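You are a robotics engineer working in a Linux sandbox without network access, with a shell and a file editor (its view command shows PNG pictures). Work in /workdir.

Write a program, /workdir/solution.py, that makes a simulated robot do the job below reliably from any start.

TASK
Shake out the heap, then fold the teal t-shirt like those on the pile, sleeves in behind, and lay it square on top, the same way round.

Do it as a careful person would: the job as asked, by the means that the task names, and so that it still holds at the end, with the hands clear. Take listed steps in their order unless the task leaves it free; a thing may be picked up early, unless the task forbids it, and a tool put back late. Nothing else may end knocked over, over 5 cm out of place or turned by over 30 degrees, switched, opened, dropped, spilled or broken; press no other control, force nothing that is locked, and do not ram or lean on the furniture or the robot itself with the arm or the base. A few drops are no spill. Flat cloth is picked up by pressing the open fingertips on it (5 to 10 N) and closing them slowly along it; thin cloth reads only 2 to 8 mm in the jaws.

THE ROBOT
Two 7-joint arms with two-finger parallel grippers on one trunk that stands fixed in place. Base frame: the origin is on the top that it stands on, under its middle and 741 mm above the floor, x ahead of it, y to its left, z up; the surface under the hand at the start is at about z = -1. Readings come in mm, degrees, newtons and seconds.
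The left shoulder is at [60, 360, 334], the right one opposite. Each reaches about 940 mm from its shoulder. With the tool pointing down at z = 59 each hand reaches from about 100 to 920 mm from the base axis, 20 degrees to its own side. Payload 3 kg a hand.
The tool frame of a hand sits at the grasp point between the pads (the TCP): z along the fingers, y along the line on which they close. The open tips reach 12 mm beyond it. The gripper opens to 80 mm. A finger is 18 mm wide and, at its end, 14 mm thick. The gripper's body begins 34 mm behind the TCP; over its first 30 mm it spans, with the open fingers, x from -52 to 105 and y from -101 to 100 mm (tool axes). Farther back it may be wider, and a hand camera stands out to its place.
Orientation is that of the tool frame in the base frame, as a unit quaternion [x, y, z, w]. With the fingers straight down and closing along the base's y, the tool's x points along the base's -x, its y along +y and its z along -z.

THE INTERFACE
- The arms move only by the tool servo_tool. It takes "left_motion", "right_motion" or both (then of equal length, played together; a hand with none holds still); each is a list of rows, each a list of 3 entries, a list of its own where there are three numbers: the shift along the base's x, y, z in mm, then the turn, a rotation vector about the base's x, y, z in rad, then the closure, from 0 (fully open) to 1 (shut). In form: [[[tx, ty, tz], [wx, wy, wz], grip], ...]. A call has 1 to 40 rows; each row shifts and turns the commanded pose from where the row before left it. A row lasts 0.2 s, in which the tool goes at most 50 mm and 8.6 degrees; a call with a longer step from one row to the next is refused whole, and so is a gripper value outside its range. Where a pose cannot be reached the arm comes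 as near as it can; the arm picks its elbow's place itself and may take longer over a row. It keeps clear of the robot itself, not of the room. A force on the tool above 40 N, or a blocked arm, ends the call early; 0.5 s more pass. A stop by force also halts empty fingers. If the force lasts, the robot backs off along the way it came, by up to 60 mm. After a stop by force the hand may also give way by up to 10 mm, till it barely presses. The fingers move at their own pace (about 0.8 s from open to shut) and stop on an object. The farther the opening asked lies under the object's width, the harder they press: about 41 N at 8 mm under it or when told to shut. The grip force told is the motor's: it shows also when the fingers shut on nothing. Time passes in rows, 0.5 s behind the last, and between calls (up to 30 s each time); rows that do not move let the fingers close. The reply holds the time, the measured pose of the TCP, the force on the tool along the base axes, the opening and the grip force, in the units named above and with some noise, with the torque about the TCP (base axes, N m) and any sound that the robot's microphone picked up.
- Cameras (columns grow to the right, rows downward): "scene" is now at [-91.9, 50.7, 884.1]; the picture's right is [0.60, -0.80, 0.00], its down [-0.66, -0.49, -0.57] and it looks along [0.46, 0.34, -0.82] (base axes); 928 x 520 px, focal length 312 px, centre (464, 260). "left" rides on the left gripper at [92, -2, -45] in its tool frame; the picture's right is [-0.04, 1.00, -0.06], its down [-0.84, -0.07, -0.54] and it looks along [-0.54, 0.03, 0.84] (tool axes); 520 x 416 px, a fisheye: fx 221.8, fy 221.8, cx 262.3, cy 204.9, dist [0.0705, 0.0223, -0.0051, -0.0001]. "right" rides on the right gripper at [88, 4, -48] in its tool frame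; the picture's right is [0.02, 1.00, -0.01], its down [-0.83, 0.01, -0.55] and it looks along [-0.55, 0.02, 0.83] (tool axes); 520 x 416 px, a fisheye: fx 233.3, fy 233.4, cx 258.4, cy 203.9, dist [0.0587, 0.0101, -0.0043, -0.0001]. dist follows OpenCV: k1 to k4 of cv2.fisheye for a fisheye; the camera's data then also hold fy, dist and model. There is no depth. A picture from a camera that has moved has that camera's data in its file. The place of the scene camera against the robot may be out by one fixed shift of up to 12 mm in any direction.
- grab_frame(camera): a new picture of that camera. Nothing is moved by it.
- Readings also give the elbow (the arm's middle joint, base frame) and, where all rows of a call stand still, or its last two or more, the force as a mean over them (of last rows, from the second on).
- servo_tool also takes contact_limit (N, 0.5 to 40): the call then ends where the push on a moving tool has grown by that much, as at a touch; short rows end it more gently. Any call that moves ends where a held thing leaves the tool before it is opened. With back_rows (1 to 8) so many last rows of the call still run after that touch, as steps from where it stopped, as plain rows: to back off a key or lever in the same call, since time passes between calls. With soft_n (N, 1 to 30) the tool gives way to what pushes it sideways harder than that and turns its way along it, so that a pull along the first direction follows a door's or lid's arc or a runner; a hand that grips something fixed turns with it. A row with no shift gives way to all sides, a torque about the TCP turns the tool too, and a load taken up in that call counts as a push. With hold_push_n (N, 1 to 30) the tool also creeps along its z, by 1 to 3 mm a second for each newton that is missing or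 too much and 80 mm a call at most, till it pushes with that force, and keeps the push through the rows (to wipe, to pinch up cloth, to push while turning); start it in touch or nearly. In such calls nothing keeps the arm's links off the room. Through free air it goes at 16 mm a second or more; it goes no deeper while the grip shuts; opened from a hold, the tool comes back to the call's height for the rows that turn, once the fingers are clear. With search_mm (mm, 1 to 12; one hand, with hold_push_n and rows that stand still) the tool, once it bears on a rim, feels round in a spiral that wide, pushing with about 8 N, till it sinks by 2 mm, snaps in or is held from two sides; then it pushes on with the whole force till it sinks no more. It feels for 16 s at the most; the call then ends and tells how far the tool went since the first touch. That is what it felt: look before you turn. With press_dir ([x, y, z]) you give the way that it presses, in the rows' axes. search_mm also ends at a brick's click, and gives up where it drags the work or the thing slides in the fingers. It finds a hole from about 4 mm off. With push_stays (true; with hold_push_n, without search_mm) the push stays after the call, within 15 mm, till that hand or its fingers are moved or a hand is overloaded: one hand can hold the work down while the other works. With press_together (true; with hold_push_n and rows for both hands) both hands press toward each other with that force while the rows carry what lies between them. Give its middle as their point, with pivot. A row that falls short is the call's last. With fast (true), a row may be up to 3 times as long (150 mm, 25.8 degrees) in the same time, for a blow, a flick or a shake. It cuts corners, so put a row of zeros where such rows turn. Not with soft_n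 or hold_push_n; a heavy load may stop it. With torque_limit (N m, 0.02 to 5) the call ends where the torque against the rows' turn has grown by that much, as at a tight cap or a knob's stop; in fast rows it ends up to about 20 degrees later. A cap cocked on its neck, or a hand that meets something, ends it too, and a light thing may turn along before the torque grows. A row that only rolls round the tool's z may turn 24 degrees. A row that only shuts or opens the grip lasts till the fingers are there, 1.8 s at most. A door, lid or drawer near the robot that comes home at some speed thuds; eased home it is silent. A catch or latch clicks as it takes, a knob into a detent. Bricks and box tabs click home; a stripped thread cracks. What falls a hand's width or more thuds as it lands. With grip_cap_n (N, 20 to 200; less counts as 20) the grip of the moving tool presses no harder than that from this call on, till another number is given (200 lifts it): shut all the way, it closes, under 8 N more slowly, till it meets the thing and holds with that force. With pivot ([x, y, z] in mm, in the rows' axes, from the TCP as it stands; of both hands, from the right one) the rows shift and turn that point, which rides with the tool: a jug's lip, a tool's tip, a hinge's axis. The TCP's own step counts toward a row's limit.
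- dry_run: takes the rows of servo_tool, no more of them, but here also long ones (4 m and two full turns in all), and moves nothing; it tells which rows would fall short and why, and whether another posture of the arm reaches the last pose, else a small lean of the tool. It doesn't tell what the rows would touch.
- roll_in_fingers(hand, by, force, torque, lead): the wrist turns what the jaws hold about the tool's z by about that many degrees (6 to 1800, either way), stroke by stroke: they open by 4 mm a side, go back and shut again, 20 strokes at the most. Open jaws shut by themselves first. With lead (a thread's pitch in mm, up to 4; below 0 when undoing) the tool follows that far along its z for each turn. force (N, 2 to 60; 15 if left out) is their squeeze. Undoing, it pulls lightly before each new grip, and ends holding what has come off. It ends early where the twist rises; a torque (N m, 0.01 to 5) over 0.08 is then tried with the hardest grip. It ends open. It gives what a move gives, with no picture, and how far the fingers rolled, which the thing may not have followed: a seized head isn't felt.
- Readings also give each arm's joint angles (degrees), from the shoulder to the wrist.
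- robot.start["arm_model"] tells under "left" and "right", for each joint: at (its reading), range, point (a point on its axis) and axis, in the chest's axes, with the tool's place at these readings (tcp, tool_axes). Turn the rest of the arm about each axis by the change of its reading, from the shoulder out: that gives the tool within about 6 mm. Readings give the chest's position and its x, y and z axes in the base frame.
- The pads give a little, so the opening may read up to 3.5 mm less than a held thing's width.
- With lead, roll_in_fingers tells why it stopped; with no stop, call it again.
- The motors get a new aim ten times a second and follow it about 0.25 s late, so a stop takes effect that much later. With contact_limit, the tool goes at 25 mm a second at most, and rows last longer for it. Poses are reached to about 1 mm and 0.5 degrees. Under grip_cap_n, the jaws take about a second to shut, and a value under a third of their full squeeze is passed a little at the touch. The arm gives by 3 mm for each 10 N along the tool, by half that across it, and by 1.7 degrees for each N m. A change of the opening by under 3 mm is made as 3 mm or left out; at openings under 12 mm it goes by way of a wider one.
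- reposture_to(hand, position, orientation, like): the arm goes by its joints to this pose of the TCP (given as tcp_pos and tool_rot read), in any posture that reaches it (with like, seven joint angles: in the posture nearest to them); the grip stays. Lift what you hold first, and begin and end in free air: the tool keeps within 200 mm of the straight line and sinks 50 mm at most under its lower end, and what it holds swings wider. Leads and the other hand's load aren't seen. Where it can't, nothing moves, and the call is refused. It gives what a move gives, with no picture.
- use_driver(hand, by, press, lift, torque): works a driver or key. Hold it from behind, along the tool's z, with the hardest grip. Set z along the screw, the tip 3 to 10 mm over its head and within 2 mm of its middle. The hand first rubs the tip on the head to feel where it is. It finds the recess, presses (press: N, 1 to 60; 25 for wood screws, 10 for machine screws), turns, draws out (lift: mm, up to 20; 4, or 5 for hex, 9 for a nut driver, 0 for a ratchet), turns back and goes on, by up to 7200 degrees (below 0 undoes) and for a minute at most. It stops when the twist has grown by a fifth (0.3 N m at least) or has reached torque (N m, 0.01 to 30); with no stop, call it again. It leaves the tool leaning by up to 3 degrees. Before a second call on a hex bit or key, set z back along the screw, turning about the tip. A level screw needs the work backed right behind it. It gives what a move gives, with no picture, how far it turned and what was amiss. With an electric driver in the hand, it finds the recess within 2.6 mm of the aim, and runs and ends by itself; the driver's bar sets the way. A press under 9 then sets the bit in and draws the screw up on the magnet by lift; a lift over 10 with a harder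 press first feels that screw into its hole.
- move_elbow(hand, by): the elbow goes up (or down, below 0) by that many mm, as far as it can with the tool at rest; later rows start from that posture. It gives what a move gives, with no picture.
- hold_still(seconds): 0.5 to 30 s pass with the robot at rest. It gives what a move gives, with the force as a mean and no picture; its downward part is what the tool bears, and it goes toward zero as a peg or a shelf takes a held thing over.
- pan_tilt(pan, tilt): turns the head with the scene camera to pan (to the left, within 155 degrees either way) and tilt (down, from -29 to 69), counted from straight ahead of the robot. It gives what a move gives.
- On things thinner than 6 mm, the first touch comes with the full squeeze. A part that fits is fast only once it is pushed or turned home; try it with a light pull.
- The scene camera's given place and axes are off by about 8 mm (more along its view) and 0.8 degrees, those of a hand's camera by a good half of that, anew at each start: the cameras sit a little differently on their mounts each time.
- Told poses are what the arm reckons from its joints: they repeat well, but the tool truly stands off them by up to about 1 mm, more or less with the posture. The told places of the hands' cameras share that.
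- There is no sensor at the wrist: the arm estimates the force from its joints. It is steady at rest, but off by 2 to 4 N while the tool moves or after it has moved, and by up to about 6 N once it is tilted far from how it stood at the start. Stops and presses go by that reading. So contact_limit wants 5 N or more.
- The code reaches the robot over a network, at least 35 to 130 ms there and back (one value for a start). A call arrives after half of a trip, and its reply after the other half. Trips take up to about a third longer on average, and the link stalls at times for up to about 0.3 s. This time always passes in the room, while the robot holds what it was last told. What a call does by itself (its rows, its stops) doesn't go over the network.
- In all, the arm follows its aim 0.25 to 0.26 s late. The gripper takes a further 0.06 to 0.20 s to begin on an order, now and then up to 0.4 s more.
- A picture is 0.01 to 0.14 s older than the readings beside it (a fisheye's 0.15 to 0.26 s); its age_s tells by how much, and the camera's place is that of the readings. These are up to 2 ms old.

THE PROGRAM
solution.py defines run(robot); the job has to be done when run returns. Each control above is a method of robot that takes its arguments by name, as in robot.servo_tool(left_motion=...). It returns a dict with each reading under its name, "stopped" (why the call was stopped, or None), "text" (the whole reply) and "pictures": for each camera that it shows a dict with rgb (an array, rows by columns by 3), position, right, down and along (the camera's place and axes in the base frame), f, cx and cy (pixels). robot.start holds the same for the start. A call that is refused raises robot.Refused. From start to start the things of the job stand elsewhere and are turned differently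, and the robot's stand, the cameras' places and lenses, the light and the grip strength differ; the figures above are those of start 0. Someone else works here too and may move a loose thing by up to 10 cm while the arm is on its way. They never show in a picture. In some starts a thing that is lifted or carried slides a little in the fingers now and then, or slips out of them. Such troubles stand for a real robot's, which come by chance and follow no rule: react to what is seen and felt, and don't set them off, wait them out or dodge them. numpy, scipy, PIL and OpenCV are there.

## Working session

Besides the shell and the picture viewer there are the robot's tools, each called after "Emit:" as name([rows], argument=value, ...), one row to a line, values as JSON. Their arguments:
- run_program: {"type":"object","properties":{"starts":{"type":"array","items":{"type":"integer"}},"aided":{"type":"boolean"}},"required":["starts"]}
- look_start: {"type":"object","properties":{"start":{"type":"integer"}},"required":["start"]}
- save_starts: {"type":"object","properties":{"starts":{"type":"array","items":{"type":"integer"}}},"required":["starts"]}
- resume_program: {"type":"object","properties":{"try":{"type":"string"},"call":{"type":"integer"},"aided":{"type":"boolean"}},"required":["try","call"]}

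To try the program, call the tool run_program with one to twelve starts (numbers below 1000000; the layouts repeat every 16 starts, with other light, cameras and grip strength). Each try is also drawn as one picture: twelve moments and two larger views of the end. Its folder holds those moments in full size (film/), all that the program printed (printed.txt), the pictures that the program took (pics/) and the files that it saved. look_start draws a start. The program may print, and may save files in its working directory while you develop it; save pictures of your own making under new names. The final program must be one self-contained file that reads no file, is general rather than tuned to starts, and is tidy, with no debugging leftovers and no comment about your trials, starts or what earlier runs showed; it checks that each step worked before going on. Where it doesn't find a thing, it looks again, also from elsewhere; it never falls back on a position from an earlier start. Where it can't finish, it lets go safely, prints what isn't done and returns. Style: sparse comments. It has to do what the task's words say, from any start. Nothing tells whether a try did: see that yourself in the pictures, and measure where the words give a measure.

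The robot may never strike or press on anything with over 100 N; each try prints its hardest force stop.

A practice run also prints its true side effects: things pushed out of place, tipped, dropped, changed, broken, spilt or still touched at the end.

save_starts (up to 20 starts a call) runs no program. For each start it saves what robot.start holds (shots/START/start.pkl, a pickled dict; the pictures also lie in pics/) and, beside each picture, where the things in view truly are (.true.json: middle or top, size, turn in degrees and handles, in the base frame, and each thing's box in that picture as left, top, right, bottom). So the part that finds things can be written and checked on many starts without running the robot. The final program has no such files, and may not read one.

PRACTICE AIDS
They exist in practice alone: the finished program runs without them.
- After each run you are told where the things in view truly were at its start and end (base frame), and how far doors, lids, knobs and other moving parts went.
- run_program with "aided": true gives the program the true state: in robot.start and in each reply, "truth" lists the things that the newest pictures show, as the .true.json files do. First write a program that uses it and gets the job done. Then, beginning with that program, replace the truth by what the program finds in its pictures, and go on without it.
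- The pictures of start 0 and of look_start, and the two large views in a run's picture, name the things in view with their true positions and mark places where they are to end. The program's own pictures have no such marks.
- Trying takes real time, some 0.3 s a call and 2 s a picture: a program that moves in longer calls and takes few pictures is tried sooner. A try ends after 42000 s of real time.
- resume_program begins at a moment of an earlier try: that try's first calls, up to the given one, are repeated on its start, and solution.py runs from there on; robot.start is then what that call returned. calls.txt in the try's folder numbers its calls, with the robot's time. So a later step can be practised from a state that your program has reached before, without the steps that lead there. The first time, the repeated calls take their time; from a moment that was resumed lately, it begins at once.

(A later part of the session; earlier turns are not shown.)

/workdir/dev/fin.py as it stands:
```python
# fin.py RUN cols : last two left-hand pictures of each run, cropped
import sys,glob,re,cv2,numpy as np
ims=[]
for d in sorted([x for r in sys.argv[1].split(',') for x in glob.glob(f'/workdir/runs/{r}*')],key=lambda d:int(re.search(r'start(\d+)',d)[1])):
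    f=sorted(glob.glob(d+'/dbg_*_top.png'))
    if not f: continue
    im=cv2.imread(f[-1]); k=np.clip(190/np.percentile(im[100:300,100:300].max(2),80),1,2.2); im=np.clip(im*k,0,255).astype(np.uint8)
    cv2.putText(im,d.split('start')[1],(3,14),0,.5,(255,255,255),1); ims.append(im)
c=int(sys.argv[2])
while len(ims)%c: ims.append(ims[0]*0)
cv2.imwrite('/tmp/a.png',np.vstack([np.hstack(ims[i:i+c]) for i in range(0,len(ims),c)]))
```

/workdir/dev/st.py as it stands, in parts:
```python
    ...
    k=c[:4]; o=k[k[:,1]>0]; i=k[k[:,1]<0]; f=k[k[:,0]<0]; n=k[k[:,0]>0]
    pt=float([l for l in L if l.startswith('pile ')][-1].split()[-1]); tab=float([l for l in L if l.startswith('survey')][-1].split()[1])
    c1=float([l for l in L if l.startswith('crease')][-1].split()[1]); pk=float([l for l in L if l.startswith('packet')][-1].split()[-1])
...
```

Emit:
run_program(starts=[187,188,189,190,191,192,193,194,195,196,197,198], aided=true)

```text
start 187: the program ran to its end; ended at 314 s after 144 calls; force stops 0; side effects: none; picture: runs/093_start187/film.png
truly, at the start (base frame, mm): teal t-shirt middle [338.0, 477.0, 23.0], its own corners (two of the hem, then the upper outer ends) [[262.0, 454.0, -7.0], [330.0, 479.0, -7.0], [409.0, 393.0, -8.0], [267.0, 539.0, -8.0]], the middle of its top edge [424.0, 475.0, -4.0], 20% lying open; centre cap middle [184.0, 664.0, 10.0], turned 103.0 degrees; clock movement middle [238.0, 754.0, 23.0], turned -77.0 degrees; dial nut middle [170.0, 722.0, 9.0], turned 103.0 degrees; hour hand middle [139.0, 639.0, 8.0], turned -167.0 degrees; hour marker middle [107.0, 574.0, 7.0], turned 103.0 degrees; clock parts board middle [158.0, 689.0, 0.0], turned -77.0 degrees; quarter marker middle [98.0, 613.0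, 7.0], turned 103.0 degrees; hour marker middle [89.0, 651.0, 7.0], turned 103.0 degrees; rubber washer middle [156.0, 781.0, 7.0], turned 103.0 degrees
truly, at the end (base frame, mm): teal t-shirt middle [-134.0, 641.0, 33.0], its own corners (two of the hem, then the upper outer ends) [[-41.0, 705.0, 33.0], [-42.0, 602.0, 35.0], [-114.0, 708.0, 21.0], [-156.0, 646.0, 30.0]], the middle of its top edge [-24.0, 659.0, 31.0], 27% lying open; folded teal t-shirt middle [-119.0, 640.0, 14.0]; folded teal t-shirt middle [-115.0, 647.0, -1.0]; quarter marker middle [29.0, 720.0, 7.0], turned 103.0 degrees; hour marker middle [20.0, 758.0, 7.0], turned 103.0 degrees; hour marker middle [38.0, 681.0, 7.0], turned 103.0 degrees; hour marker middle [48.0, 642.0, 7.0], turned 103.0 degrees; quarter marker middle [70.0, 729.0, 7.0], turned 103.0 degrees; hour marker middle [61.0, 768.0, 7.0], turned 103.0 degrees; quarter marker middle [57.0, 603.0, 7.0], turned 103.0 degrees; hour marker middle [79.0, 690.0, 7.0], turned 103.0 degrees; hour marker middle [89.0, 651.0, 7.0], turned 103.0 degrees; hour marker middle [66.0, 564.0, 7.0], turned 103.0 degrees; quarter marker middle [98.0, 613.0, 7.0], turned 103.0 degrees; minute hand middle [113.0, 748.0, 8.0], turned -167.0 degrees; hour marker middle [107.0, 574.0, 7.0], turned 103.0 degrees
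The shirt lies folded on the pile.

start 188: the program ran to its end; ended at 132 s after 75 calls; force stops 0; side effects: none; picture: runs/093_start188/film.png
truly, at the start (base frame, mm): teal t-shirt middle [369.0, 353.0, 30.0], its own corners (two of the hem, then the upper outer ends) [[294.0, 326.0, 0.0], [361.0, 354.0, 0.0], [443.0, 271.0, -1.0], [295.0, 411.0, -1.0]], the middle of its top edge [455.0, 354.0, 3.0], 20% lying open; centre cap middle [293.0, 626.0, 17.0], turned 94.0 degrees; clock movement middle [361.0, 706.0, 30.0], turned -86.0 degrees; hour hand middle [245.0, 608.0, 15.0], turned -176.0 degrees; dial nut middle [289.0, 686.0, 16.0], turned 94.0 degrees; hour marker middle [203.0, 550.0, 14.0], turned 94.0 degrees; quarter marker middle [200.0, 590.0, 14.0], turned 94.0 degrees; clock parts board middle [271.0, 655.0, 7.0], turned -86.0 degrees; hour marker middle [197.0, 630.0, 14.0], turned 94.0 degrees; rubber washer middle [285.0, 746.0, 14.0], turned 94.0 degrees; hour marker middle [194.0, 669.0, 14.0], turned 94.0 degrees
truly, at the end (base frame, mm): teal t-shirt middle [409.0, 112.0, 16.0], its own corners (two of the hem, then the upper outer ends) [[384.0, 34.0, 0.0], [334.0, 82.0, 1.0], [366.0, 326.0, 11.0], [414.0, 31.0, -1.0]], the middle of its top edge [372.0, 90.0, 46.0], 29% lying open; hour marker middle [203.0, 550.0, 14.0], turned 94.0 degrees; hour marker middle [161.0, 547.0, 14.0], turned 94.0 degrees; centre cap middle [293.0, 626.0, 17.0], turned 94.0 degrees; quarter marker middle [200.0, 590.0, 14.0], turned 94.0 degrees; hour hand middle [245.0, 608.0, 15.0], turned -176.0 degrees; quarter marker middle [158.0, 587.0, 14.0], turned 94.0 degrees; hour marker middle [197.0, 630.0, 14.0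], turned 94.0 degrees; clock parts board middle [271.0, 655.0, 7.0], turned -86.0 degrees; hour marker middle [155.0, 627.0, 14.0], turned 94.0 degrees; dial nut middle [289.0, 686.0, 16.0], turned 94.0 degrees; clock movement middle [361.0, 706.0, 30.0], turned -86.0 degrees; hour marker middle [194.0, 669.0, 14.0], turned 94.0 degrees; hour marker middle [152.0, 666.0, 14.0], turned 94.0 degrees; quarter marker middle [191.0, 709.0, 14.0], turned 94.0 degrees
Setback in shaking out and halving the shirt: the cloth slipped out of the fingers
Setback in shaking out and halving the shirt: an arm fell short of its pose
Setback in shaking out and halving the shirt: an arm fell short of its pose
Setback in shaking out and halving the shirt: an arm fell short of its pose
Setback in shaking out and halving the shirt: an arm fell short of its pose
Setback in shaking out and halving the shirt: an arm fell short of its pose
Not done: shaking out and halving the shirt, folding the first side, folding the second side, laying it on the pile, squaring it, smoothing it

start 189: the program ran to its end; ended at 324 s after 156 calls; force stops 0; side effects: none; picture: runs/093_start189/film.png
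truly, at the start (base frame, mm): teal t-shirt middle [387.0, 326.0, 28.0], its own corners (two of the hem, then the upper outer ends) [[309.0, 343.0, -2.0], [381.0, 332.0, -2.0], [407.0, 218.0, -3.0], [355.0, 415.0, -3.0]], the middle of its top edge [461.0, 282.0, 1.0], 21% lying open; centre cap middle [366.0, 610.0, 15.0], turned 83.0 degrees; hour hand middle [314.0, 601.0, 13.0], turned 173.0 degrees; dial nut middle [373.0, 669.0, 14.0], turned 83.0 degrees; clock movement middle [447.0, 676.0, 28.0], turned -97.0 degrees; hour marker middle [262.0, 551.0, 12.0], turned 83.0 degrees; quarter marker middle [267.0, 591.0, 12.0], turned 83.0 degrees; clock parts board middle [349.0, 642.0, 5.0], turned -97.0 degrees; hour marker middle [272.0, 631.0, 12.0], turned 83.0 degrees; hour marker middle [221.0, 556.0, 12.0], turned 83.0 degrees; hour marker middle [276.0, 670.0, 12.0], turned 83.0 degrees; quarter marker middle [225.0, 596.0, 12.0], turned 83.0 degrees; rubber washer middle [380.0, 729.0, 12.0], turned 83.0 degrees; hour marker middle [230.0, 636.0, 12.0], turned 83.0 degrees; minute hand middle [327.0, 714.0, 13.0], turned 173.0 degrees; quarter marker middle [281.0, 710.0, 12.0], turned 83.0 degrees
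truly, at the end (base frame, mm): teal t-shirt middle [44.0, 648.0, 39.0], its own corners (two of the hem, then the upper outer ends) [[148.0, 659.0, 36.0], [88.0, 666.0, 34.0], [54.0, 691.0, 24.0], [30.0, 642.0, 33.0]], the middle of its top edge [163.0, 624.0, 35.0], 22% lying open; folded teal t-shirt middle [61.0, 629.0, 19.0]; hour marker middle [234.0, 675.0, 12.0], turned 83.0 degrees; hour marker middle [230.0, 636.0, 12.0], turned 83.0 degrees; quarter marker middle [239.0, 715.0, 12.0], turned 83.0 degrees; quarter marker middle [225.0, 596.0, 12.0], turned 83.0 degrees; hour marker middle [244.0, 755.0, 12.0], turned 83.0 degrees; hour marker middle [221.0, 556.0, 12.0], turned 83.0 degrees; hour marker middle [276.0, 670.0, 12.0], turned 83.0 degrees; hour marker middle [272.0, 631.0, 12.0], turned 83.0 degrees; quarter marker middle [281.0, 710.0, 12.0], turned 83.0 degrees; yellow towel middle [325.0, -346.0, 21.0], its own corners [[232.0, -297.0, 18.0], [282.0, -404.0, -3.0], [425.0, -341.0, -3.0], [272.0, -273.0, -3.0]], 19% lying open; quarter marker middle [267.0, 591.0, 12.0], turned 83.0 degrees; hour marker middle [285.0, 750.0, 12.0], turned 83.0 degrees; hour marker middle [262.0, 551.0, 12.0], turned 83.0 degrees; hour hand middle [314.0, 601.0, 13.0], turned 173.0 degrees
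Setback in shaking out and halving the shirt: the cloth slipped out of the fingers
The shirt lies folded on the pile.

start 190: the program ran to its end; ended at 173 s after 91 calls; force stops 0; side effects: none; picture: runs/093_start190/film.png
truly, at the start (base frame, mm): teal t-shirt middle [290.0, 431.0, 22.0], its own corners (two of the hem, then the upper outer ends) [[212.0, 418.0, -8.0], [283.0, 434.0, -8.0], [351.0, 339.0, -9.0], [227.0, 501.0, -9.0]], the middle of its top edge [376.0, 419.0, -5.0], 20% lying open; centre cap middle [237.0, 627.0, 9.0], turned 98.0 degrees; clock movement middle [299.0, 711.0, 22.0], turned -82.0 degrees; hour hand middle [189.0, 606.0, 7.0], turned -172.0 degrees; dial nut middle [229.0, 686.0, 8.0], turned 98.0 degrees; hour marker middle [151.0, 544.0, 6.0], turned 98.0 degrees; clock parts board middle [213.0, 654.0, -1.0], turned -82.0 degrees; quarter marker middle [146.0, 584.0, 6.0], turned 98.0 degrees
truly, at the end (base frame, mm): teal t-shirt middle [382.0, 92.0, 13.0], its own corners (two of the hem, then the upper outer ends) [[416.0, 121.0, -8.0], [357.0, 304.0, 36.0], [323.0, -7.0, 32.0], [369.0, 43.0, -9.0]], the middle of its top edge [373.0, -50.0, 17.0], 31% lying open; hour marker middle [151.0, 544.0, 6.0], turned 98.0 degrees; hour marker middle [109.0, 539.0, 6.0], turned 98.0 degrees; centre cap middle [237.0, 627.0, 9.0], turned 98.0 degrees; quarter marker middle [146.0, 584.0, 6.0], turned 98.0 degrees; hour hand middle [189.0, 606.0, 7.0], turned -172.0 degrees; quarter marker middle [104.0, 578.0, 6.0], turned 98.0 degrees; hour marker middle [140.0, 624.0, 6.0], turned 98.0 degrees; clock parts board middle [213.0, 654.0, -1.0], turned -82.0 degrees; dial nut middle [229.0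, 686.0, 8.0], turned 98.0 degrees; hour marker middle [99.0, 618.0, 6.0], turned 98.0 degrees; clock movement middle [299.0, 711.0, 22.0], turned -82.0 degrees; hour marker middle [135.0, 663.0, 6.0], turned 98.0 degrees; hour marker middle [93.0, 658.0, 6.0], turned 98.0 degrees
Setback in shaking out and halving the shirt: the cloth slipped out of the fingers
Setback in shaking out and halving the shirt: an arm fell short of its pose
Setback in shaking out and halving the shirt: an arm fell short of its pose
Setback in shaking out and halving the shirt: an arm fell short of its pose
Setback in shaking out and halving the shirt: an arm fell short of its pose
Setback in shaking out and halving the shirt: an arm fell short of its pose
Not done: shaking out and halving the shirt, folding the first side, folding the second side, laying it on the pile, squaring it, smoothing it

start 191: the program ran to its end; ended at 697 s after 329 calls; force stops 0; side effects: none; picture: runs/093_start191/film.png
truly, at the start (base frame, mm): teal t-shirt middle [418.0, 235.0, 30.0], its own corners (two of the hem, then the upper outer ends) [[339.0, 243.0, -1.0], [412.0, 239.0, -1.0], [451.0, 129.0, -1.0], [376.0, 319.0, -1.0]], the middle of its top edge [497.0, 199.0, 3.0], 21% lying open; dial nut middle [371.0, 509.0, 15.0], turned 82.0 degrees; clock movement middle [446.0, 514.0, 30.0], turned -98.0 degrees; centre cap middle [363.0, 450.0, 17.0], turned 82.0 degrees; rubber washer middle [379.0, 569.0, 14.0], turned 82.0 degrees; minute hand middle [327.0, 554.0, 15.0], turned 172.0 degrees; hour hand middle [312.0, 442.0, 15.0], turned 172.0 degrees; clock parts board middle [347.0, 482.0, 7.0], turned -98.0 degrees; hour marker middle [275.0, 512.0,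 14.0], turned 82.0 degrees; quarter marker middle [280.0, 552.0, 14.0], turned 82.0 degrees; hour marker middle [269.0, 473.0, 14.0], turned 82.0 degrees; hour marker middle [286.0, 592.0, 14.0], turned 82.0 degrees; quarter marker middle [264.0, 433.0, 14.0], turned 82.0 degrees; hour marker middle [233.0, 518.0, 14.0], turned 82.0 degrees; quarter marker middle [239.0, 558.0, 14.0], turned 82.0 degrees; hour marker middle [228.0, 478.0, 14.0], turned 82.0 degrees
truly, at the end (base frame, mm): teal t-shirt middle [45.0, 579.0, 41.0], its own corners (two of the hem, then the upper outer ends) [[144.0, 586.0, 42.0], [122.0, 566.0, 40.0], [77.0, 632.0, 26.0], [85.0, 545.0, 42.0]], the middle of its top edge [154.0, 566.0, 40.0], 22% lying open; folded teal t-shirt middle [60.0, 570.0, 22.0]; folded teal t-shirt middle [67.0, 575.0, 6.0]; hour marker middle [244.0, 597.0, 14.0], turned 82.0 degrees; quarter marker middle [239.0, 558.0, 14.0], turned 82.0 degrees; hour marker middle [233.0, 518.0, 14.0], turned 82.0 degrees; yellow towel middle [280.0, -487.0, 22.0], its own corners [[189.0, -433.0, 20.0], [234.0, -543.0, -1.0], [380.0, -487.0, -1.0], [230.0, -412.0, -1.0]], 19% lying open; hour marker middle [228.0, 478.0, 14.0], turned 82.0 degrees; hour marker middle [286.0, 592.0, 14.0], turned 82.0 degrees; quarter marker middle [280.0, 552.0, 14.0], turned 82.0 degrees; hour marker middle [275.0, 512.0, 14.0], turned 82.0 degrees; quarter marker middle [222.0, 439.0, 14.0], turned 82.0 degrees; hour marker middle [269.0, 473.0, 14.0], turned 82.0 degrees; hour marker middle [217.0, 399.0, 14.0], turned 82.0 degrees; minute hand middle [327.0, 554.0, 15.0], turned 172.0 degrees; quarter marker middle [264.0, 433.0, 14.0], turned 82.0 degrees
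Setback in shaking out and halving the shirt: the cloth slipped out of the fingers
Setback in shaking out and halving the shirt: the hem did not come free
The shirt lies folded on the pile.

start 192: the program ran to its end; ended at 623 s after 286 calls; force stops 0; side effects: none; picture: runs/093_start192/film.png
truly, at the start (base frame, mm): teal t-shirt middle [365.0, 460.0, 31.0], its own corners (two of the hem, then the upper outer ends) [[289.0, 437.0, 0.0], [357.0, 462.0, 0.0], [436.0, 376.0, 0.0], [294.0, 522.0, 0.0]], the middle of its top edge [451.0, 458.0, 4.0], 21% lying open; centre cap middle [239.0, 645.0, 18.0], turned 101.0 degrees; clock movement middle [296.0, 733.0, 31.0], turned -79.0 degrees
truly, at the end (base frame, mm): teal t-shirt middle [-91.0, 624.0, 40.0], its own corners (two of the hem, then the upper outer ends) [[-32.0, 708.0, 42.0], [-30.0, 640.0, 39.0], [-92.0, 693.0, 30.0], [-56.0, 565.0, 36.0]], the middle of its top edge [8.0, 687.0, 45.0], 25% lying open; folded teal t-shirt middle [-77.0, 629.0, 22.0]; folded teal t-shirt middle [-73.0, 637.0, 6.0]; quarter marker middle [86.0, 708.0, 15.0], turned 101.0 degrees; hour marker middle [79.0, 747.0, 15.0], turned 101.0 degrees; hour marker middle [94.0, 668.0, 15.0], turned 101.0 degrees; hour marker middle [101.0, 629.0, 15.0], turned 101.0 degrees; quarter marker middle [109.0, 590.0, 15.0], turned 101.0 degrees; quarter marker middle [128.0, 715.0, 15.0], turned 101.0 degrees; hour marker middle [120.0, 755.0, 15.0], turned 101.0 degrees; hour marker middle [135.0, 676.0, 15.0], turned 101.0 degrees; hour marker middle [143.0, 637.0, 15.0], turned 101.0 degrees; hour marker middle [117.0, 550.0, 15.0], turned 101.0 degrees; quarter marker middle [150.0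, 598.0, 15.0], turned 101.0 degrees; minute hand middle [171.0, 733.0, 16.0], turned -169.0 degrees; hour marker middle [158.0, 558.0, 15.0], turned 101.0 degrees
Setback in laying it on the pile: the cloth slipped out of the fingers
Setback in laying it on the pile: the folded shirt is not in the fingers
The shirt lies folded on the pile.

start 193: the program ran to its end; ended at 840 s after 389 calls; force stops 0; side effects: none; picture: runs/093_start193/film.png
truly, at the start (base frame, mm): teal t-shirt middle [388.0, 414.0, 27.0], its own corners (two of the hem, then the upper outer ends) [[314.0, 386.0, -4.0], [380.0, 416.0, -4.0], [465.0, 336.0, -4.0], [312.0, 471.0, -4.0]], the middle of its top edge [474.0, 419.0, 0.0], 21% lying open; centre cap middle [272.0, 620.0, 14.0], turned 96.0 degrees; clock movement middle [336.0, 703.0, 26.0], turned -84.0 degrees; hour hand middle [224.0, 600.0, 12.0], turned -174.0 degrees; dial nut middle [265.0, 680.0, 12.0], turned 96.0 degrees; hour marker middle [184.0, 540.0, 10.0], turned 96.0 degrees; clock parts board middle [249.0, 648.0, 3.0], turned -84.0 degrees; quarter marker middle [180.0, 580.0, 10.0], turned 96.0 degrees; hour marker middle [176.0, 619.0, 10.0], turned 96.0 degrees; rubber washer middle [259.0, 739.0, 11.0], turned 96.0 degrees; hour marker middle [171.0, 659.0, 10.0], turned 96.0 degrees; hour marker middle [143.0, 535.0, 10.0], turned 96.0 degrees; quarter marker middle [138.0, 575.0, 10.0], turned 96.0 degrees; minute hand middle [211.0, 713.0, 12.0], turned -174.0 degrees; hour marker middle [134.0, 615.0, 10.0], turned 96.0 degrees; quarter marker middle [167.0, 699.0, 10.0], turned 96.0 degrees
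truly, at the end (base frame, mm): teal t-shirt middle [333.0, 25.0, 1.0], its own corners (two of the hem, then the upper outer ends) [[199.0, 258.0, 2.0], [468.0, 220.0, 3.0], [525.0, -99.0, 2.0], [363.0, -25.0, 14.0]], the middle of its top edge [282.0, -169.0, -1.0], 74% lying open; clock parts board middle [249.0, 648.0, 3.0], turned -84.0 degrees; dial nut middle [265.0, 680.0, 12.0], turned 96.0 degrees; clock movement middle [336.0, 703.0, 26.0], turned -84.0 degrees
Setback in laying it on the pile: the cloth slipped out of the fingers
Setback in laying it on the pile: the folded shirt is not in the fingers
Setback in shaking out and halving the shirt: an arm fell short of its pose
Setback in shaking out and halving the shirt: an arm fell short of its pose
Setback in shaking out and halving the shirt: an arm fell short of its pose
Setback in shaking out and halving the shirt: an arm fell short of its pose
Not done: shaking out and halving the shirt, folding the first side, folding the second side, laying it on the pile, squaring it, smoothing it

start 194: the program ran to its end; ended at 601 s after 303 calls; force stops 0; side effects: none; picture: runs/093_start194/film.png
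truly, at the start (base frame, mm): teal t-shirt middle [291.0, 349.0, 30.0], its own corners (two of the hem, then the upper outer ends) [[216.0, 376.0, 0.0], [286.0, 356.0, 0.0], [298.0, 239.0, -1.0], [271.0, 442.0, -1.0]], the middle of its top edge [359.0, 296.0, 3.0], 21% lying open; hour marker middle [191.0, 562.0, 14.0], turned 90.0 degrees; centre cap middle [288.0, 632.0, 17.0], turned 90.0 degrees; hour hand middle [238.0, 618.0, 15.0], turned 180.0 degrees; quarter marker middle [192.0, 602.0, 14.0], turned 90.0 degrees; hour marker middle [149.0, 563.0, 14.0], turned 90.0 degrees; quarter marker middle [150.0, 603.0, 14.0], turned 90.0 degrees; hour marker middle [192.0, 642.0, 14.0], turned 90.0 degrees; clock parts board middle [268.0, 662.0, 7.0], turned -90.0 degrees; dial nut middle [288.0, 692.0, 16.0], turned 90.0 degrees; clock movement middle [361.0, 707.0, 30.0], turned -90.0 degrees; hour marker middle [150.0, 643.0, 14.0], turned 90.0 degrees; hour marker middle [192.0, 682.0, 14.0], turned 90.0 degrees; hour marker middle [150.0, 683.0, 14.0], turned 90.0 degrees; rubber washer middle [288.0, 752.0, 14.0], turned 90.0 degrees; quarter marker middle [192.0, 722.0, 14.0], turned 90.0 degrees
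truly, at the end (base frame, mm): teal t-shirt middle [-35.0, 637.0, 39.0], its own corners (two of the hem, then the upper outer ends) [[42.0, 688.0, 35.0], [45.0, 576.0, 41.0], [-6.0, 707.0, 31.0], [3.0, 603.0, 31.0]], the middle of its top edge [90.0, 619.0, 38.0], 28% lying open; folded teal t-shirt middle [-18.0, 632.0, 21.0]; hour marker middle [150.0, 683.0, 14.0], turned 90.0 degrees; quarter marker middle [150.0, 723.0, 14.0], turned 90.0 degrees; hour marker middle [150.0, 643.0, 14.0], turned 90.0 degrees; hour marker middle [150.0, 763.0, 14.0], turned 90.0 degrees; quarter marker middle [150.0, 603.0, 14.0], turned 90.0 degrees; hour marker middle [149.0, 563.0, 14.0], turned 90.0 degrees; hour marker middle [192.0, 682.0, 14.0], turned 90.0 degrees; quarter marker middle [192.0, 722.0, 14.0], turned 90.0 degrees; hour marker middle [192.0, 642.0, 14.0], turned 90.0 degrees; yellow towel middle [354.0, -322.0, 22.0], its own corners [[256.0, -284.0, 20.0], [317.0, -385.0, -1.0], [453.0, -306.0, -1.0], [293.0, -256.0, -1.0]], 19% lying open; hour marker middle [192.0, 762.0, 14.0], turned 90.0 degrees; quarter marker middle [192.0, 602.0, 14.0], turned 90.0 degrees; hour marker middle [191.0, 562.0, 14.0], turned 90.0 degrees; minute hand middle [238.0, 731.0, 15.0], turned 180.0 degrees
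Setback in shaking out and halving the shirt: the cloth slipped out of the fingers
Setback in shaking out and halving the shirt: the collar and sleeves did not lie flat
Setback in shaking out and halving the shirt: the shirt has moved
The shirt lies folded on the pile.

start 195: the program ran to its end; ended at 1368 s after 650 calls; force stops 0; side effects: none; picture: runs/093_start195/film.png
truly, at the start (base frame, mm): teal t-shirt middle [516.0, 381.0, 27.0], its own corners (two of the hem, then the upper outer ends) [[438.0, 365.0, -3.0], [509.0, 383.0, -3.0], [579.0, 290.0, -4.0], [451.0, 449.0, -4.0]], the middle of its top edge [602.0, 370.0, 0.0], 21% lying open; hour marker middle [306.0, 581.0, 11.0], turned 92.0 degrees; hour marker middle [348.0, 582.0, 11.0], turned 92.0 degrees; quarter marker middle [305.0, 621.0, 11.0], turned 92.0 degrees; quarter marker middle [347.0, 622.0, 11.0], turned 92.0 degrees; hour marker middle [304.0, 661.0, 11.0], turned 92.0 degrees; hour marker middle [346.0, 662.0, 11.0], turned 92.0 degrees; hour hand middle [392.0, 639.0, 12.0], turned -178.0 degrees; centre cap middle [442.0, 655.0, 14.0], turned 92.0 degrees; hour marker middle [303.0, 701.0, 11.0], turned 92.0 degrees; hour marker middle [345.0, 702.0, 11.0], turned 92.0 degrees; folded teal t-shirt middle [128.0, 649.0, 25.0]; clock parts board middle [421.0, 684.0, 4.0], turned -88.0 degrees; folded teal t-shirt middle [134.0, 655.0, 5.0]; quarter marker middle [301.0, 741.0, 11.0], turned 92.0 degrees; quarter marker middle [343.0, 742.0, 11.0], turned 92.0 degrees
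truly, at the end (base frame, mm): teal t-shirt middle [109.0, 640.0, 35.0], its own corners (two of the hem, then the upper outer ends) [[198.0, 695.0, 36.0], [182.0, 588.0, 31.0], [140.0, 695.0, 24.0], [117.0, 587.0, 31.0]], the middle of its top edge [217.0, 631.0, 34.0], 25% lying open; folded teal t-shirt middle [128.0, 650.0, 18.0]; folded teal t-shirt middle [134.0, 655.0, 3.0]; hour marker middle [303.0, 701.0, 11.0], turned 92.0 degrees; quarter marker middle [301.0, 741.0, 11.0], turned 92.0 degrees; hour marker middle [304.0, 661.0, 11.0], turned 92.0 degrees; quarter marker middle [305.0, 621.0, 11.0], turned 92.0 degrees; hour marker middle [345.0, 702.0, 11.0], turned 92.0 degrees; quarter marker middle [343.0, 742.0, 11.0], turned 92.0 degrees; hour marker middle [306.0, 581.0, 11.0], turned 92.0 degrees; hour marker middle [346.0, 662.0, 11.0], turned 92.0 degrees; quarter marker middle [347.0, 622.0, 11.0], turned 92.0 degrees; hour marker middle [348.0, 582.0, 11.0], turned 92.0 degrees; yellow towel middle [449.0, -322.0, 20.0], its own corners [[353.0, -278.0, 17.0], [408.0, -383.0, -4.0], [548.0, -312.0, -4.0], [392.0, -252.0, -4.0]], 19% lying open; minute hand middle [389.0, 752.0, 12.0], turned -178.0 degrees; hour hand middle [392.0, 639.0, 12.0], turned -178.0 degrees
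Setback in smoothing it: forced
Setback in shaking out and halving the shirt: the collar and sleeves did not lie flat
Setback in shaking out and halving the shirt: the collar and sleeves did not lie flat
Setback in shaking out and halving the shirt: the collar and sleeves did not lie flat
The shirt lies folded on the pile.

start 196: the program ran to its end; ended at 416 s after 195 calls; force stops 0; side effects: none; picture: runs/093_start196/film.png
truly, at the start (base frame, mm): teal t-shirt middle [389.0, 273.0, 24.0], its own corners (two of the hem, then the upper outer ends) [[312.0, 253.0, -6.0], [381.0, 275.0, -6.0], [456.0, 186.0, -6.0], [320.0, 338.0, -6.0]], the middle of its top edge [475.0, 267.0, -2.0], 21% lying open; centre cap middle [461.0, 517.0, 12.0], turned 82.0 degrees; hour hand middle [409.0, 510.0, 10.0], turned 172.0 degrees; dial nut middle [470.0, 577.0, 10.0], turned 82.0 degrees; quarter marker middle [362.0, 502.0, 8.0], turned 82.0 degrees; hour marker middle [367.0, 541.0, 8.0], turned 82.0 degrees; hour marker middle [356.0, 462.0, 8.0], turned 82.0 degrees; hour marker middle [373.0, 581.0, 8.0], turned 82.0 degrees; clock parts board middle [445.0, 550.0, 1.0], turned -98.0 degrees; quarter marker middle [320.0, 508.0, 8.0], turned 82.0 degrees; hour marker middle [326.0, 547.0, 8.0], turned 82.0 degrees; quarter marker middle [379.0, 620.0, 8.0], turned 82.0 degrees; clock movement middle [544.0, 581.0, 24.0], turned -98.0 degrees; hour marker middle [314.0, 468.0, 8.0], turned 82.0 degrees; minute hand middle [426.0, 622.0, 10.0], turned 172.0 degrees; hour marker middle [332.0, 587.0, 8.0], turned 82.0 degrees
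truly, at the end (base frame, mm): teal t-shirt middle [152.0, 563.0, 33.0], its own corners (two of the hem, then the upper outer ends) [[237.0, 588.0, 29.0], [237.0, 503.0, 25.0], [172.0, 603.0, 20.0], [192.0, 560.0, 26.0]], the middle of its top edge [252.0, 545.0, 30.0], 25% lying open; folded teal t-shirt middle [158.0, 563.0, 14.0]; hour marker middle [332.0, 587.0, 8.0], turned 82.0 degrees; quarter marker middle [337.0, 626.0, 8.0], turned 82.0 degrees; hour marker middle [326.0, 547.0, 8.0], turned 82.0 degrees; hour marker middle [343.0, 666.0, 8.0], turned 82.0 degrees; quarter marker middle [320.0, 508.0, 8.0], turned 82.0 degrees; hour marker middle [373.0, 581.0, 8.0], turned 82.0 degrees; quarter marker middle [379.0, 620.0, 8.0], turned 82.0 degrees; hour marker middle [367.0, 541.0, 8.0], turned 82.0 degrees; hour marker middle [314.0, 468.0, 8.0], turned 82.0 degrees; quarter marker middle [362.0, 502.0, 8.0], turned 82.0 degrees; yellow towel middle [392.0, -438.0, 14.0], its own corners [[297.0, -391.0, 7.0], [347.0, -494.0, -7.0], [492.0, -435.0, -7.0], [341.0, -362.0, -7.0]], 19% lying open; hour marker middle [356.0, 462.0, 8.0], turned 82.0 degrees; minute hand middle [426.0, 622.0, 10.0], turned 172.0 degrees; hour hand middle [409.0, 510.0, 10.0], turned 172.0 degrees
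Setback in shaking out and halving the shirt: the cloth slipped out of the fingers
The shirt lies folded on the pile.

start 197: the program ran to its end; ended at 1381 s after 637 calls; force stops 0; side effects: none; picture: runs/093_start197/film.png
truly, at the start (base frame, mm): teal t-shirt middle [483.0, 270.0, 25.0], its own corners (two of the hem, then the upper outer ends) [[409.0, 297.0, -5.0], [478.0, 276.0, -5.0], [489.0, 160.0, -5.0], [463.0, 362.0, -5.0]], the middle of its top edge [551.0, 216.0, -1.0], 20% lying open; centre cap middle [450.0, 508.0, 12.0], turned 83.0 degrees; dial nut middle [458.0, 567.0, 11.0], turned 83.0 degrees; hour hand middle [399.0, 499.0, 11.0], turned 173.0 degrees; hour marker middle [356.0, 529.0, 9.0], turned 83.0 degrees; hour marker middle [361.0, 569.0, 9.0], turned 83.0 degrees; clock parts board middle [434.0, 540.0, 2.0], turned -97.0 degrees; minute hand middle [413.0, 612.0, 11.0], turned 173.0 degrees; rubber washer middle [465.0, 627.0, 10.0], turned 83.0 degrees; quarter marker middle [351.0, 490.0, 9.0], turned 83.0 degrees; quarter marker middle [366.0, 609.0, 9.0], turned 83.0 degrees; clock movement middle [532.0, 573.0, 25.0], turned -97.0 degrees; hour marker middle [315.0, 534.0, 9.0], turned 83.0 degrees; hour marker middle [319.0, 574.0, 9.0], turned 83.0 degrees; hour marker middle [347.0, 450.0, 9.0], turned 83.0 degrees; hour marker middle [371.0, 648.0, 9.0], turned 83.0 degrees
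truly, at the end (base frame, mm): teal t-shirt middle [131.0, 567.0, 39.0], its own corners (two of the hem, then the upper outer ends) [[214.0, 590.0, 29.0], [175.0, 550.0, 39.0], [147.0, 599.0, 25.0], [174.0, 602.0, 24.0]], the middle of its top edge [233.0, 551.0, 33.0], 22% lying open; folded teal t-shirt middle [145.0, 555.0, 18.0]; folded teal t-shirt middle [151.0, 561.0, 2.0]; hour marker middle [319.0, 574.0, 9.0], turned 83.0 degrees; quarter marker middle [324.0, 614.0, 9.0], turned 83.0 degrees; hour marker middle [315.0, 534.0, 9.0], turned 83.0 degrees; hour marker middle [329.0, 653.0, 9.0], turned 83.0 degrees; quarter marker middle [310.0, 495.0, 9.0], turned 83.0 degrees; hour marker middle [361.0, 569.0, 9.0], turned 83.0 degrees; quarter marker middle [366.0, 609.0, 9.0], turned 83.0 degrees; yellow towel middle [403.0, -448.0, 18.0], its own corners [[310.0, -398.0, 15.0], [359.0, -506.0, -6.0], [503.0, -444.0, -6.0], [350.0, -375.0, -6.0]], 19% lying open; hour marker middle [356.0, 529.0, 9.0], turned 83.0 degrees; hour marker middle [371.0, 648.0, 9.0], turned 83.0 degrees; hour marker middle [305.0, 455.0, 9.0], turned 83.0 degrees; quarter marker middle [351.0, 490.0, 9.0], turned 83.0 degrees; hour marker middle [347.0, 450.0, 9.0], turned 83.0 degrees
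Setback in folding the second side: the cloth slipped out of the fingers
Setback in folding the second side: the first side did not fold over
Setback in shaking out and halving the shirt: the collar and sleeves did not lie flat
Setback in shaking out and halving the shirt: the collar and sleeves did not lie flat
Setback in shaking out and halving the shirt: the hem did not come free
The shirt lies folded on the pile.

start 198: the program ran to its end; ended at 312 s after 146 calls; force stops 0; side effects: none; picture: runs/093_start198/film.png
truly, at the start (base frame, mm): teal t-shirt middle [467.0, 243.0, 26.0], its own corners (two of the hem, then the upper outer ends) [[388.0, 254.0, -5.0], [461.0, 248.0, -5.0], [497.0, 137.0, -5.0], [428.0, 329.0, -5.0]], the middle of its top edge [545.0, 205.0, -1.0], 21% lying open; centre cap middle [418.0, 514.0, 13.0], turned 86.0 degrees; dial nut middle [422.0, 574.0, 11.0], turned 86.0 degrees; hour hand middle [367.0, 503.0, 11.0], turned 176.0 degrees; clock movement middle [496.0, 584.0, 26.0], turned -94.0 degrees; quarter marker middle [321.0, 491.0, 10.0], turned 86.0 degrees; clock parts board middle [400.0, 546.0, 3.0], turned -94.0 degrees; hour marker middle [323.0, 530.0, 10.0], turned 86.0 degrees; hour marker middle [318.0, 451.0, 10.0], turned 86.0 degrees; rubber washer middle [426.0, 634.0, 10.0], turned 86.0 degrees; hour marker middle [326.0, 570.0, 10.0], turned 86.0 degrees; minute hand middle [375.0, 616.0, 11.0], turned 176.0 degrees; quarter marker middle [328.0, 610.0, 10.0], turned 86.0 degrees; quarter marker middle [279.0, 493.0, 10.0], turned 86.0 degrees; hour marker middle [281.0, 533.0, 10.0], turned 86.0 degrees; hour marker middle [276.0, 453.0, 10.0], turned 86.0 degrees
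truly, at the end (base frame, mm): teal t-shirt middle [86.0, 606.0, 35.0], its own corners (two of the hem, then the upper outer ends) [[175.0, 671.0, 35.0], [183.0, 565.0, 36.0], [102.0, 664.0, 27.0], [108.0, 570.0, 30.0]], the middle of its top edge [196.0, 612.0, 33.0], 26% lying open; folded teal t-shirt middle [107.0, 609.0, 17.0]; folded teal t-shirt middle [112.0, 616.0, 2.0]; hour marker middle [289.0, 653.0, 10.0], turned 86.0 degrees; quarter marker middle [286.0, 613.0, 10.0], turned 86.0 degrees; hour marker middle [284.0, 573.0, 10.0], turned 86.0 degrees; hour marker middle [281.0, 533.0, 10.0], turned 86.0 degrees; hour marker middle [331.0, 650.0, 10.0], turned 86.0 degrees; yellow towel middle [426.0, -442.0, 18.0], its own corners [[331.0, -398.0, 16.0], [386.0, -503.0, -5.0], [526.0, -432.0, -5.0], [370.0, -372.0, -5.0]], 19% lying open; quarter marker middle [328.0, 610.0, 10.0], turned 86.0 degrees; hour marker middle [326.0, 570.0, 10.0], turned 86.0 degrees; quarter marker middle [279.0, 493.0, 10.0], turned 86.0 degrees; hour marker middle [323.0, 530.0, 10.0], turned 86.0 degrees; minute hand middle [375.0, 616.0, 11.0], turned 176.0 degrees; hour marker middle [276.0, 453.0, 10.0], turned 86.0 degrees; quarter marker middle [321.0, 491.0, 10.0], turned 86.0 degrees
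The shirt lies folded on the pile.
```

```bash
cd /workdir && python3 dev/st.py 093 all && python3 dev/fin.py 093 5; cat > dev/lg.sh <<'E'
grep -v "^VAR\|^left_\|^  File\|^    \|^t: \|^rig\|^<run\|^$\|piletruth\|^off_wall" /workdir/runs/$1/log.txt | cut -c1-${2:-190}
E
bash dev/lg.sh 093_start188 | grep -v truth | sed -n '/INJECT/,$p' | head -32; bash dev/lg.sh 093_start193 | grep -v truth | grep -B5 "SETBACK an arm" | tail -20
```

```text
INJECT ['draw_taut<hang', 1, 'left']
SETBACK the cloth slipped out of the fingers Traceback (most recent call last):
  .open_clear<let_go t=95/847 l[385, 282, 428] g60.4 f[0, 0, 1] q[1, -42, 10, 142, 6, 79, 8] 
  .rise<open_clear t=96/855 l[385, 282, 428] g60.4 f[0, 0, 1] q[1, -42, 10, 142, 6, 79, 8] 
  .travel<park t=98/874 l[353, 422, 329] g60.4 f[1, 0, -1] q[-10, -47, -2, 160, -2, 67, 2] 
  .rise<trail t=99/886 r[395, -146, 480] g2.8 f[0, 0, -1] q[36, -29, -2, 126, -1, 83, 32] 
  .travel<trail t=102/923 r[372, 6, 479] g2.8 f[0, 0, 1] q[47, -14, 2, 113, 1, 82, -1] 
  .trail<let_go t=105/985 r[364, 306, 35] g2.8 f[1, 0, 2] q[61, 56, 6, 78, -7, 47, 4] 
  .open_clear<let_go t=106/997 l[353, 422, 329] g60.4 f[0, 1, -1] q[-10, -47, -2, 160, -2, 67, 2] 
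  .rise<open_clear t=106/1008 l[353, 422, 329] g60.4 f[0, 1, -1] q[-10, -47, -2, 160, -2, 67, 2] 
  .open_clear<let_go t=108/1027 r[364, 306, 34] g60.4 f[0, 1, 2] q[61, 56, 6, 78, -7, 47, 4] 
  .rise<open_clear t=109/1039 r[364, 307, 78] g60.4 f[0, 0, 1] q[60, 51, 7, 79, -7, 50, 4] 
  .travel<look t=110/1040 r[364, 306, 78] g80.0 f[0, 0, 1] q[60, 51, 7, 79, -7, 50, 4] 
SETBACK an arm fell short of its pose Traceback (most recent call last):
  .open_clear<let_go t=111/1041 l[353, 422, 329] g60.4 f[-1, 2, -1] q[-10, -47, -2, 160, -2, 67, 2] 
  .rise<open_clear t=112/1041 l[353, 422, 329] g60.4 f[0, 2, -1] q[-10, -47, -2, 160, -2, 67, 2] 
  .open_clear<let_go t=113/1042 r[364, 306, 78] g60.0 f[0, 0, 1] q[60, 51, 7, 79, -7, 50, 4] 
  .rise<open_clear t=114/1042 r[364, 306, 78] g60.0 f[0, 0, 1] q[60, 51, 7, 79, -7, 50, 4] 
  .travel<look t=115/1044 r[364, 306, 78] g80.0 f[0, 0, 1] q[60, 51, 7, 79, -7, 50, 4] 
SETBACK an arm fell short of its pose Traceback (most recent call last):
  .open_clear<let_go t=116/1044 l[353, 422, 329] g60.4 f[-1, 2, -1] q[-10, -47, -2, 160, -2, 67, 2] 
  .rise<open_clear t=116/1045 l[353, 422, 329] g60.4 f[-1, 2, -1] q[-10, -47, -2, 160, -2, 67, 2] 
  .open_clear<let_go t=117/1045 r[364, 306, 78] g60.0 f[0, 0, 1] q[60, 51, 7, 79, -7, 50, 4] 
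  .rise<open_clear t=118/1046 r[364, 306, 78] g60.0 f[0, 0, 1] q[60, 51, 7, 79, -7, 50, 4] 
  .travel<look t=119/1047 r[364, 306, 78] g80.0 f[0, 0, 1] q[60, 51, 7, 79, -7, 50, 4] 
SETBACK an arm fell short of its pose Traceback (most recent call last):
  .open_clear<let_go t=120/1047 l[353, 422, 329] g60.4 f[-1, 2, -1] q[-10, -47, -2, 160, -2, 67, 2] 
  .rise<open_clear t=121/1048 l[353, 422, 329] g60.4 f[-1, 2, -1] q[-10, -47, -2, 160, -2, 67, 2] 
  .open_clear<let_go t=122/1049 r[364, 306, 78] g60.0 f[0, 0, 1] q[60, 51, 7, 79, -7, 50, 4] 
  .rise<open_clear t=123/1049 r[364, 306, 78] g60.0 f[0, 0, 1] q[60, 51, 7, 79, -7, 50, 4] 
  .travel<look t=124/1050 r[364, 306, 78] g80.0 f[0, 0, 1] q[60, 51, 7, 79, -7, 50, 4] 
SETBACK an arm fell short of its pose Traceback (most recent call last):
straighten left [127.2, 68.7, -133.4, 131.2, 44.3, 104.1, -16.3] [127.2, 68.7, -133.4, 131.2, 44.3, 104.1, -16.3]
  .hang<fold_hem t=682/5187 l[384, 192, 445] g2.6 f[2, -2, 0] q[127, 69, -133, 131, 44, 104, -16] r[397, -94, 446] g2.9 f[-1, 4, 0] q[47, -24, -7, 126, -3, 77, 38] 
pink 2.7
  .draw<fold_hem t=686/5211 l[223, 186, 315] g2.6 f[2, 0, -1] q[160, 96, -133, 163, 50, 107, -4] r[238, -104, 314] g2.9 f[-1, 4, 0] q[51, -43, 4, 160, 3, 63, 49] 
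  .draw<lay_out t=689/5225 l[409, 195, 200] g2.6 f[3, 0, -1] q[135, 67, -102, 156, 73, 65, -18] r[429, -94, 193] g2.9 f[-3, 3, -1] q[38, -5, -2, 150, -13, 27, 44] 
SETBACK an arm fell short of its pose Traceback (most recent call last):
--
  .travel<look t=808/5697 r[417, 49, 349] g80.1 f[-2, 1, -2] q[43, 8, 1, 104, 15, 84, 40] 
work [500.0, 53.5]
  .travel<pinch t=814/5701 r[462, 216, 80] g43.9 f[-1, 0, -1] q[39, 48, 20, 88, -20, 48, -88] 
  .travel<pinch t=816/5703 l[312, 326, 230] g45.8 f[3, 3, 0] q[9, -36, -2, 167, 0, 66, 9] 
l
SETBACK an arm fell short of its pose Traceback (most recent call last):
--
  .travel<look t=827/5708 r[416, 50, 350] g80.1 f[0, 2, 0] q[34, 8, 10, 104, 14, 84, 41] 
work [500.0, 52.0]
  .travel<pinch t=834/5713 r[462, 216, 78] g43.9 f[-1, 1, 1] q[32, 50, 28, 88, -28, 49, -83] 
  .travel<pinch t=835/5714 l[306, 314, 218] g43.7 f[1, 1, -1] q[10, -35, -1, 168, 1, 64, 8] 
l
SETBACK an arm fell short of its pose Traceback (most recent call last):/workdir/dev/st.py:13: RuntimeWarning: Mean of empty slice.
  mid=(o[:,1].mean()+i[:,1].mean())/2
numpy/_core/_methods.py:144: RuntimeWarning: invalid value encountered in scalar divide
  ret = ret.dtype.type(ret / rcount)
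/workdir/dev/st.py:14: RuntimeWarning: Mean of empty slice.
  rows.append([int(d.split('start')[1]),c1,pk,float(P[0].split()[2]),o[:,1].mean()-i[:,1].mean(),np.ptp(k[:,1]),o[:,1].max(),i[:,1].min(),f[:,0].min(),c[8,0],c[8,1],c[8,1]-mid,np.degrees(np.arctan2(n[:,1].mean()-f[:,1].mean(),200)),float(t.split('top')[1].split()[0])-pt-tab,float(P[-1].split()[4])])
Traceback (most recent call last):
  File "/workdir/dev/st.py", line 14, in <module>
    rows.append([int(d.split('start')[1]),c1,pk,float(P[0].split()[2]),o[:,1].mean()-i[:,1].mean(),np.ptp(k[:,1]),o[:,1].max(),i[:,1].min(),f[:,0].min(),c[8,0],c[8,1],c[8,1]-mid,np.degrees(np.arctan2(n[:,1].mean()-f[:,1].mean(),200)),float(t.split('top')[1].split()[0])-pt-tab,float(P[-1].split()[4])])
                                                                                                                  ~~~~~~~~~~^^
ValueError: zero-size array to reduction operation maximum which has no identity
```

View /tmp/a.png

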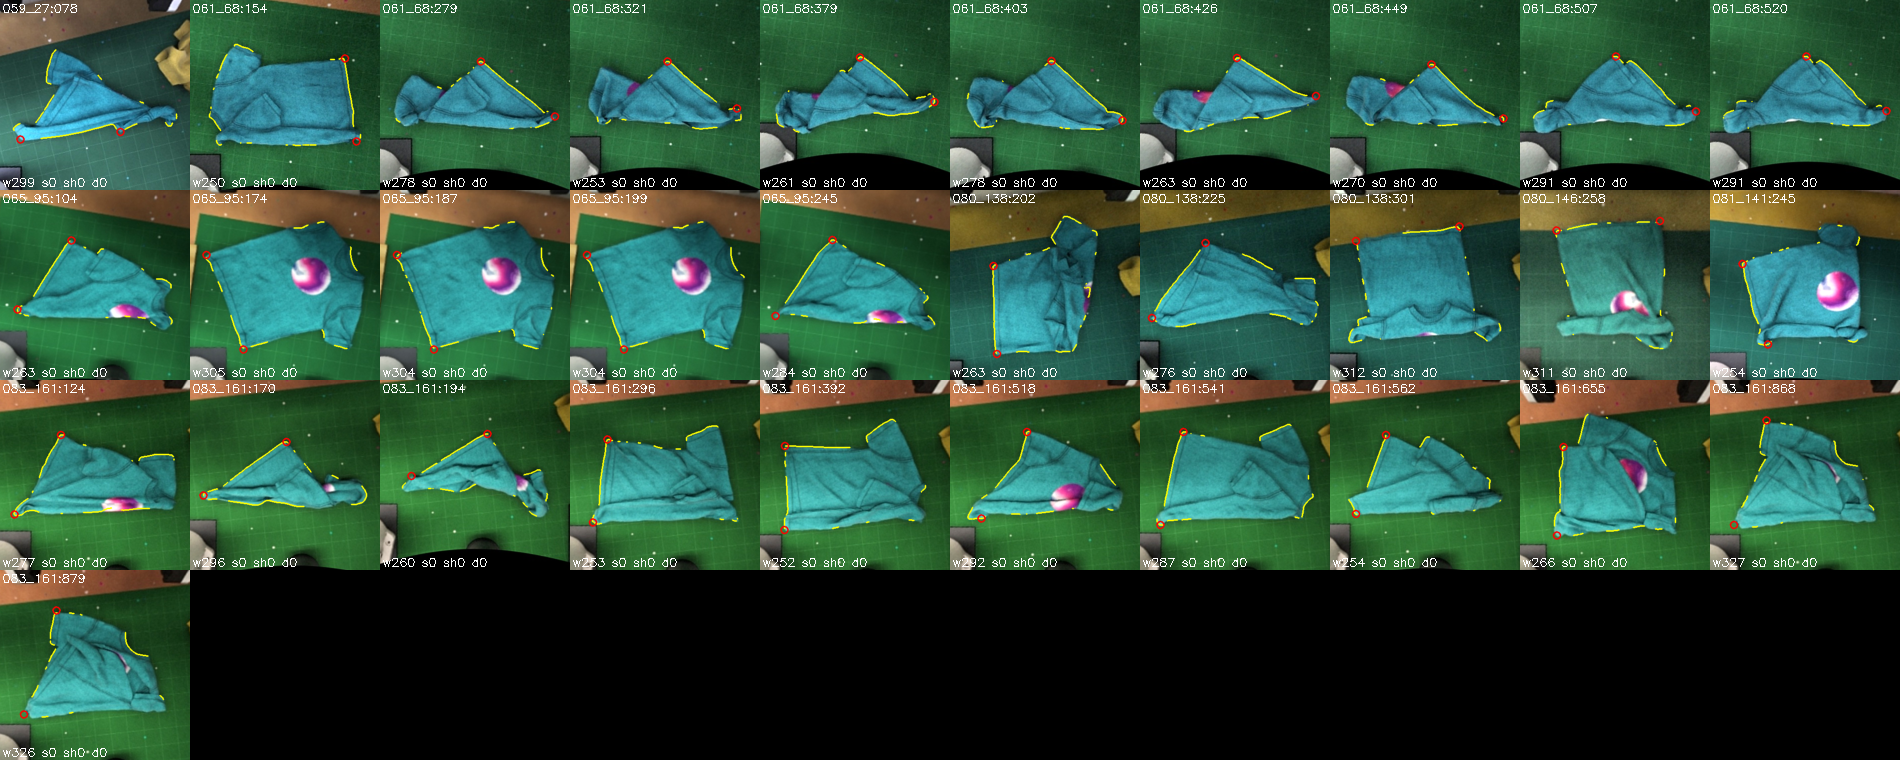

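```bash
cd /workdir && sed -i 's/^    pt=float/    if not (len(o) and len(i) and len(f)): continue\n    pt=float/' dev/st.py; python3 dev/st.py 093 all; python3 dev/fin.py 093 5; python3 dev/r.py 093 | grep -v "print" | cut -c1-420 | sed 's/SETBACK//g; s/the //g; s/taut/t/g'
```

```text
start    c1    pk first  wmean  wmax outer inner  fold neckx necky  nrel  turn thick shown
  187    87   155   -17   164   185    92   -93  -111   103   -12   -10    -6    24    98
  189    79   156   -35   132   152    85   -67  -119   102    10    -4     6    34   100
  191    79   141   -58   135   139    72   -67  -113    96     3    -1    -1    25    97
  192    77   154   -51   148   160    78   -82  -111   104    14    18    -1    27    97
  194    89   188   -62   160   167    82   -85  -113   109   -13   -12     2    25    97
  195    75   166   -62   161   166    71   -95  -106    94   -11     2    -0    30    92
  196    78   159   -28   159   164    73   -91  -106    90   -11    -4    -1    29    88
  197    78   155    -4   136   179    90   -89  -112    93     0    -5    12    39    82
  198    76   165   -44   165   166    79   -87  -122    88    -8    -4     0    27    98
  193    80   160   -40   151   164    80   -84  -113    98    -3    -2     1    29    94
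    4     4    12    20    13    13     7    10     5     7    10     8     5     5     5
  187    75   141   -62   132   139    71   -95  -122    88   -13   -12    -6    24    82
  198    89   188    -4   165   185    92   -67  -106   109    14    18    12    39   100
== 187 
    chk82/0 t197 t196 slv[237,216] neck[219,-0] c1=86[105,237] pk219x154
== 188 
    chk84/0 !! cloth slipped out of fingers  !! an arm fell short of its pose  !! an arm fell short of its pose  !! an arm fell short of its pose  !! an arm fell short of its pose  !! an arm fell short of its pose 
== 189 
    chk87/0 !! cloth slipped out of fingers  slv[172,237] neck[223,-17] c1=78[125,188] pk223x155
== 190 
    chk100/0 t200 t200 !! cloth slipped out of fingers  !! an arm fell short of its pose  !! an arm fell short of its pose  !! an arm fell short of its pose  !! an arm fell short of its pose  !! an arm fell short of its pose 
== 191 
    chk96/0 t199 t197 !! cloth slipped out of fingers  chk100/0 t210 t209 chk100/0 t229 t226 chk100/0 t242 t245 chk100/0 t225 t222 chk100/0 t158 t159 chk100/0 t247 t243 !! hem did not come free  chk100/0 t212 t217 slv[233,213]N slv[214,177] neck[216,-16] c1=79[122,192] pk216x140
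== 192 
    chk85/0 t199 t200 slv[232,229] neck[225,-1] c1=92[114,242] pk225x154 !! cloth slipped out of fingers  !! folded shirt is not in fingers  chk77/0 t150 t145 chk82/1 t213 t213 chk98/0 t235 t239 slv[250,218] neck[220,-29] jaws82 c1=76[123,240] pk220x154
== 193 
    chk100/0 t202 t202 slv[242,217] neck[217,11] jaws11 c1=86[118,250] pk217x187 !! cloth slipped out of fingers  !! folded shirt is not in fingers 
== 194 
    chk76/0 !! cloth slipped out of fingers  chk85/0 t186 t186 slv[219,148]N slv[167,211]N slv[169,214]N t139 t128 t123 !! collar and sleeves did not lie flat  chk34/0 !! shirt has moved  t231 t237 chk92/0 t222 t222 slv[215,212]N slv[229,207] neck[229,0] c1=89[122,227] pk229x187
== 195 
    chk95/0 t210 t209 slv[242,229] neck[225,-1] c1=83[126,232] pk225x171
== 196 
    chk84/0 t210 t212 !! cloth slipped out of fingers  chk100/0 t164 t167 chk100/0 t235 t236 slv[192,185] neck[207,-11] c1=78[98,189] pk207x159
== 197 
    chk100/0 t213 t213 slv[223,238] neck[217,13] c1=64[105,229] !! cloth slipped out of fingers  c1=64[122,126] !! first side did not fold over  chk71/0 t153 t150 chk85/0 t149 t144 chk84/0 t188 t183 chk100/0 t195 t191 slv[132,82]N slv[143,85]N t200 t198 !! collar and sleeves did not lie flat  chk100/0 t223 t225 slv[216,219]N slv[155,196] s
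== 198 
    chk72/0 t168 t184 t203 t201 slv[227,243] neck[213,6] c1=76[106,233] pk213x164
```

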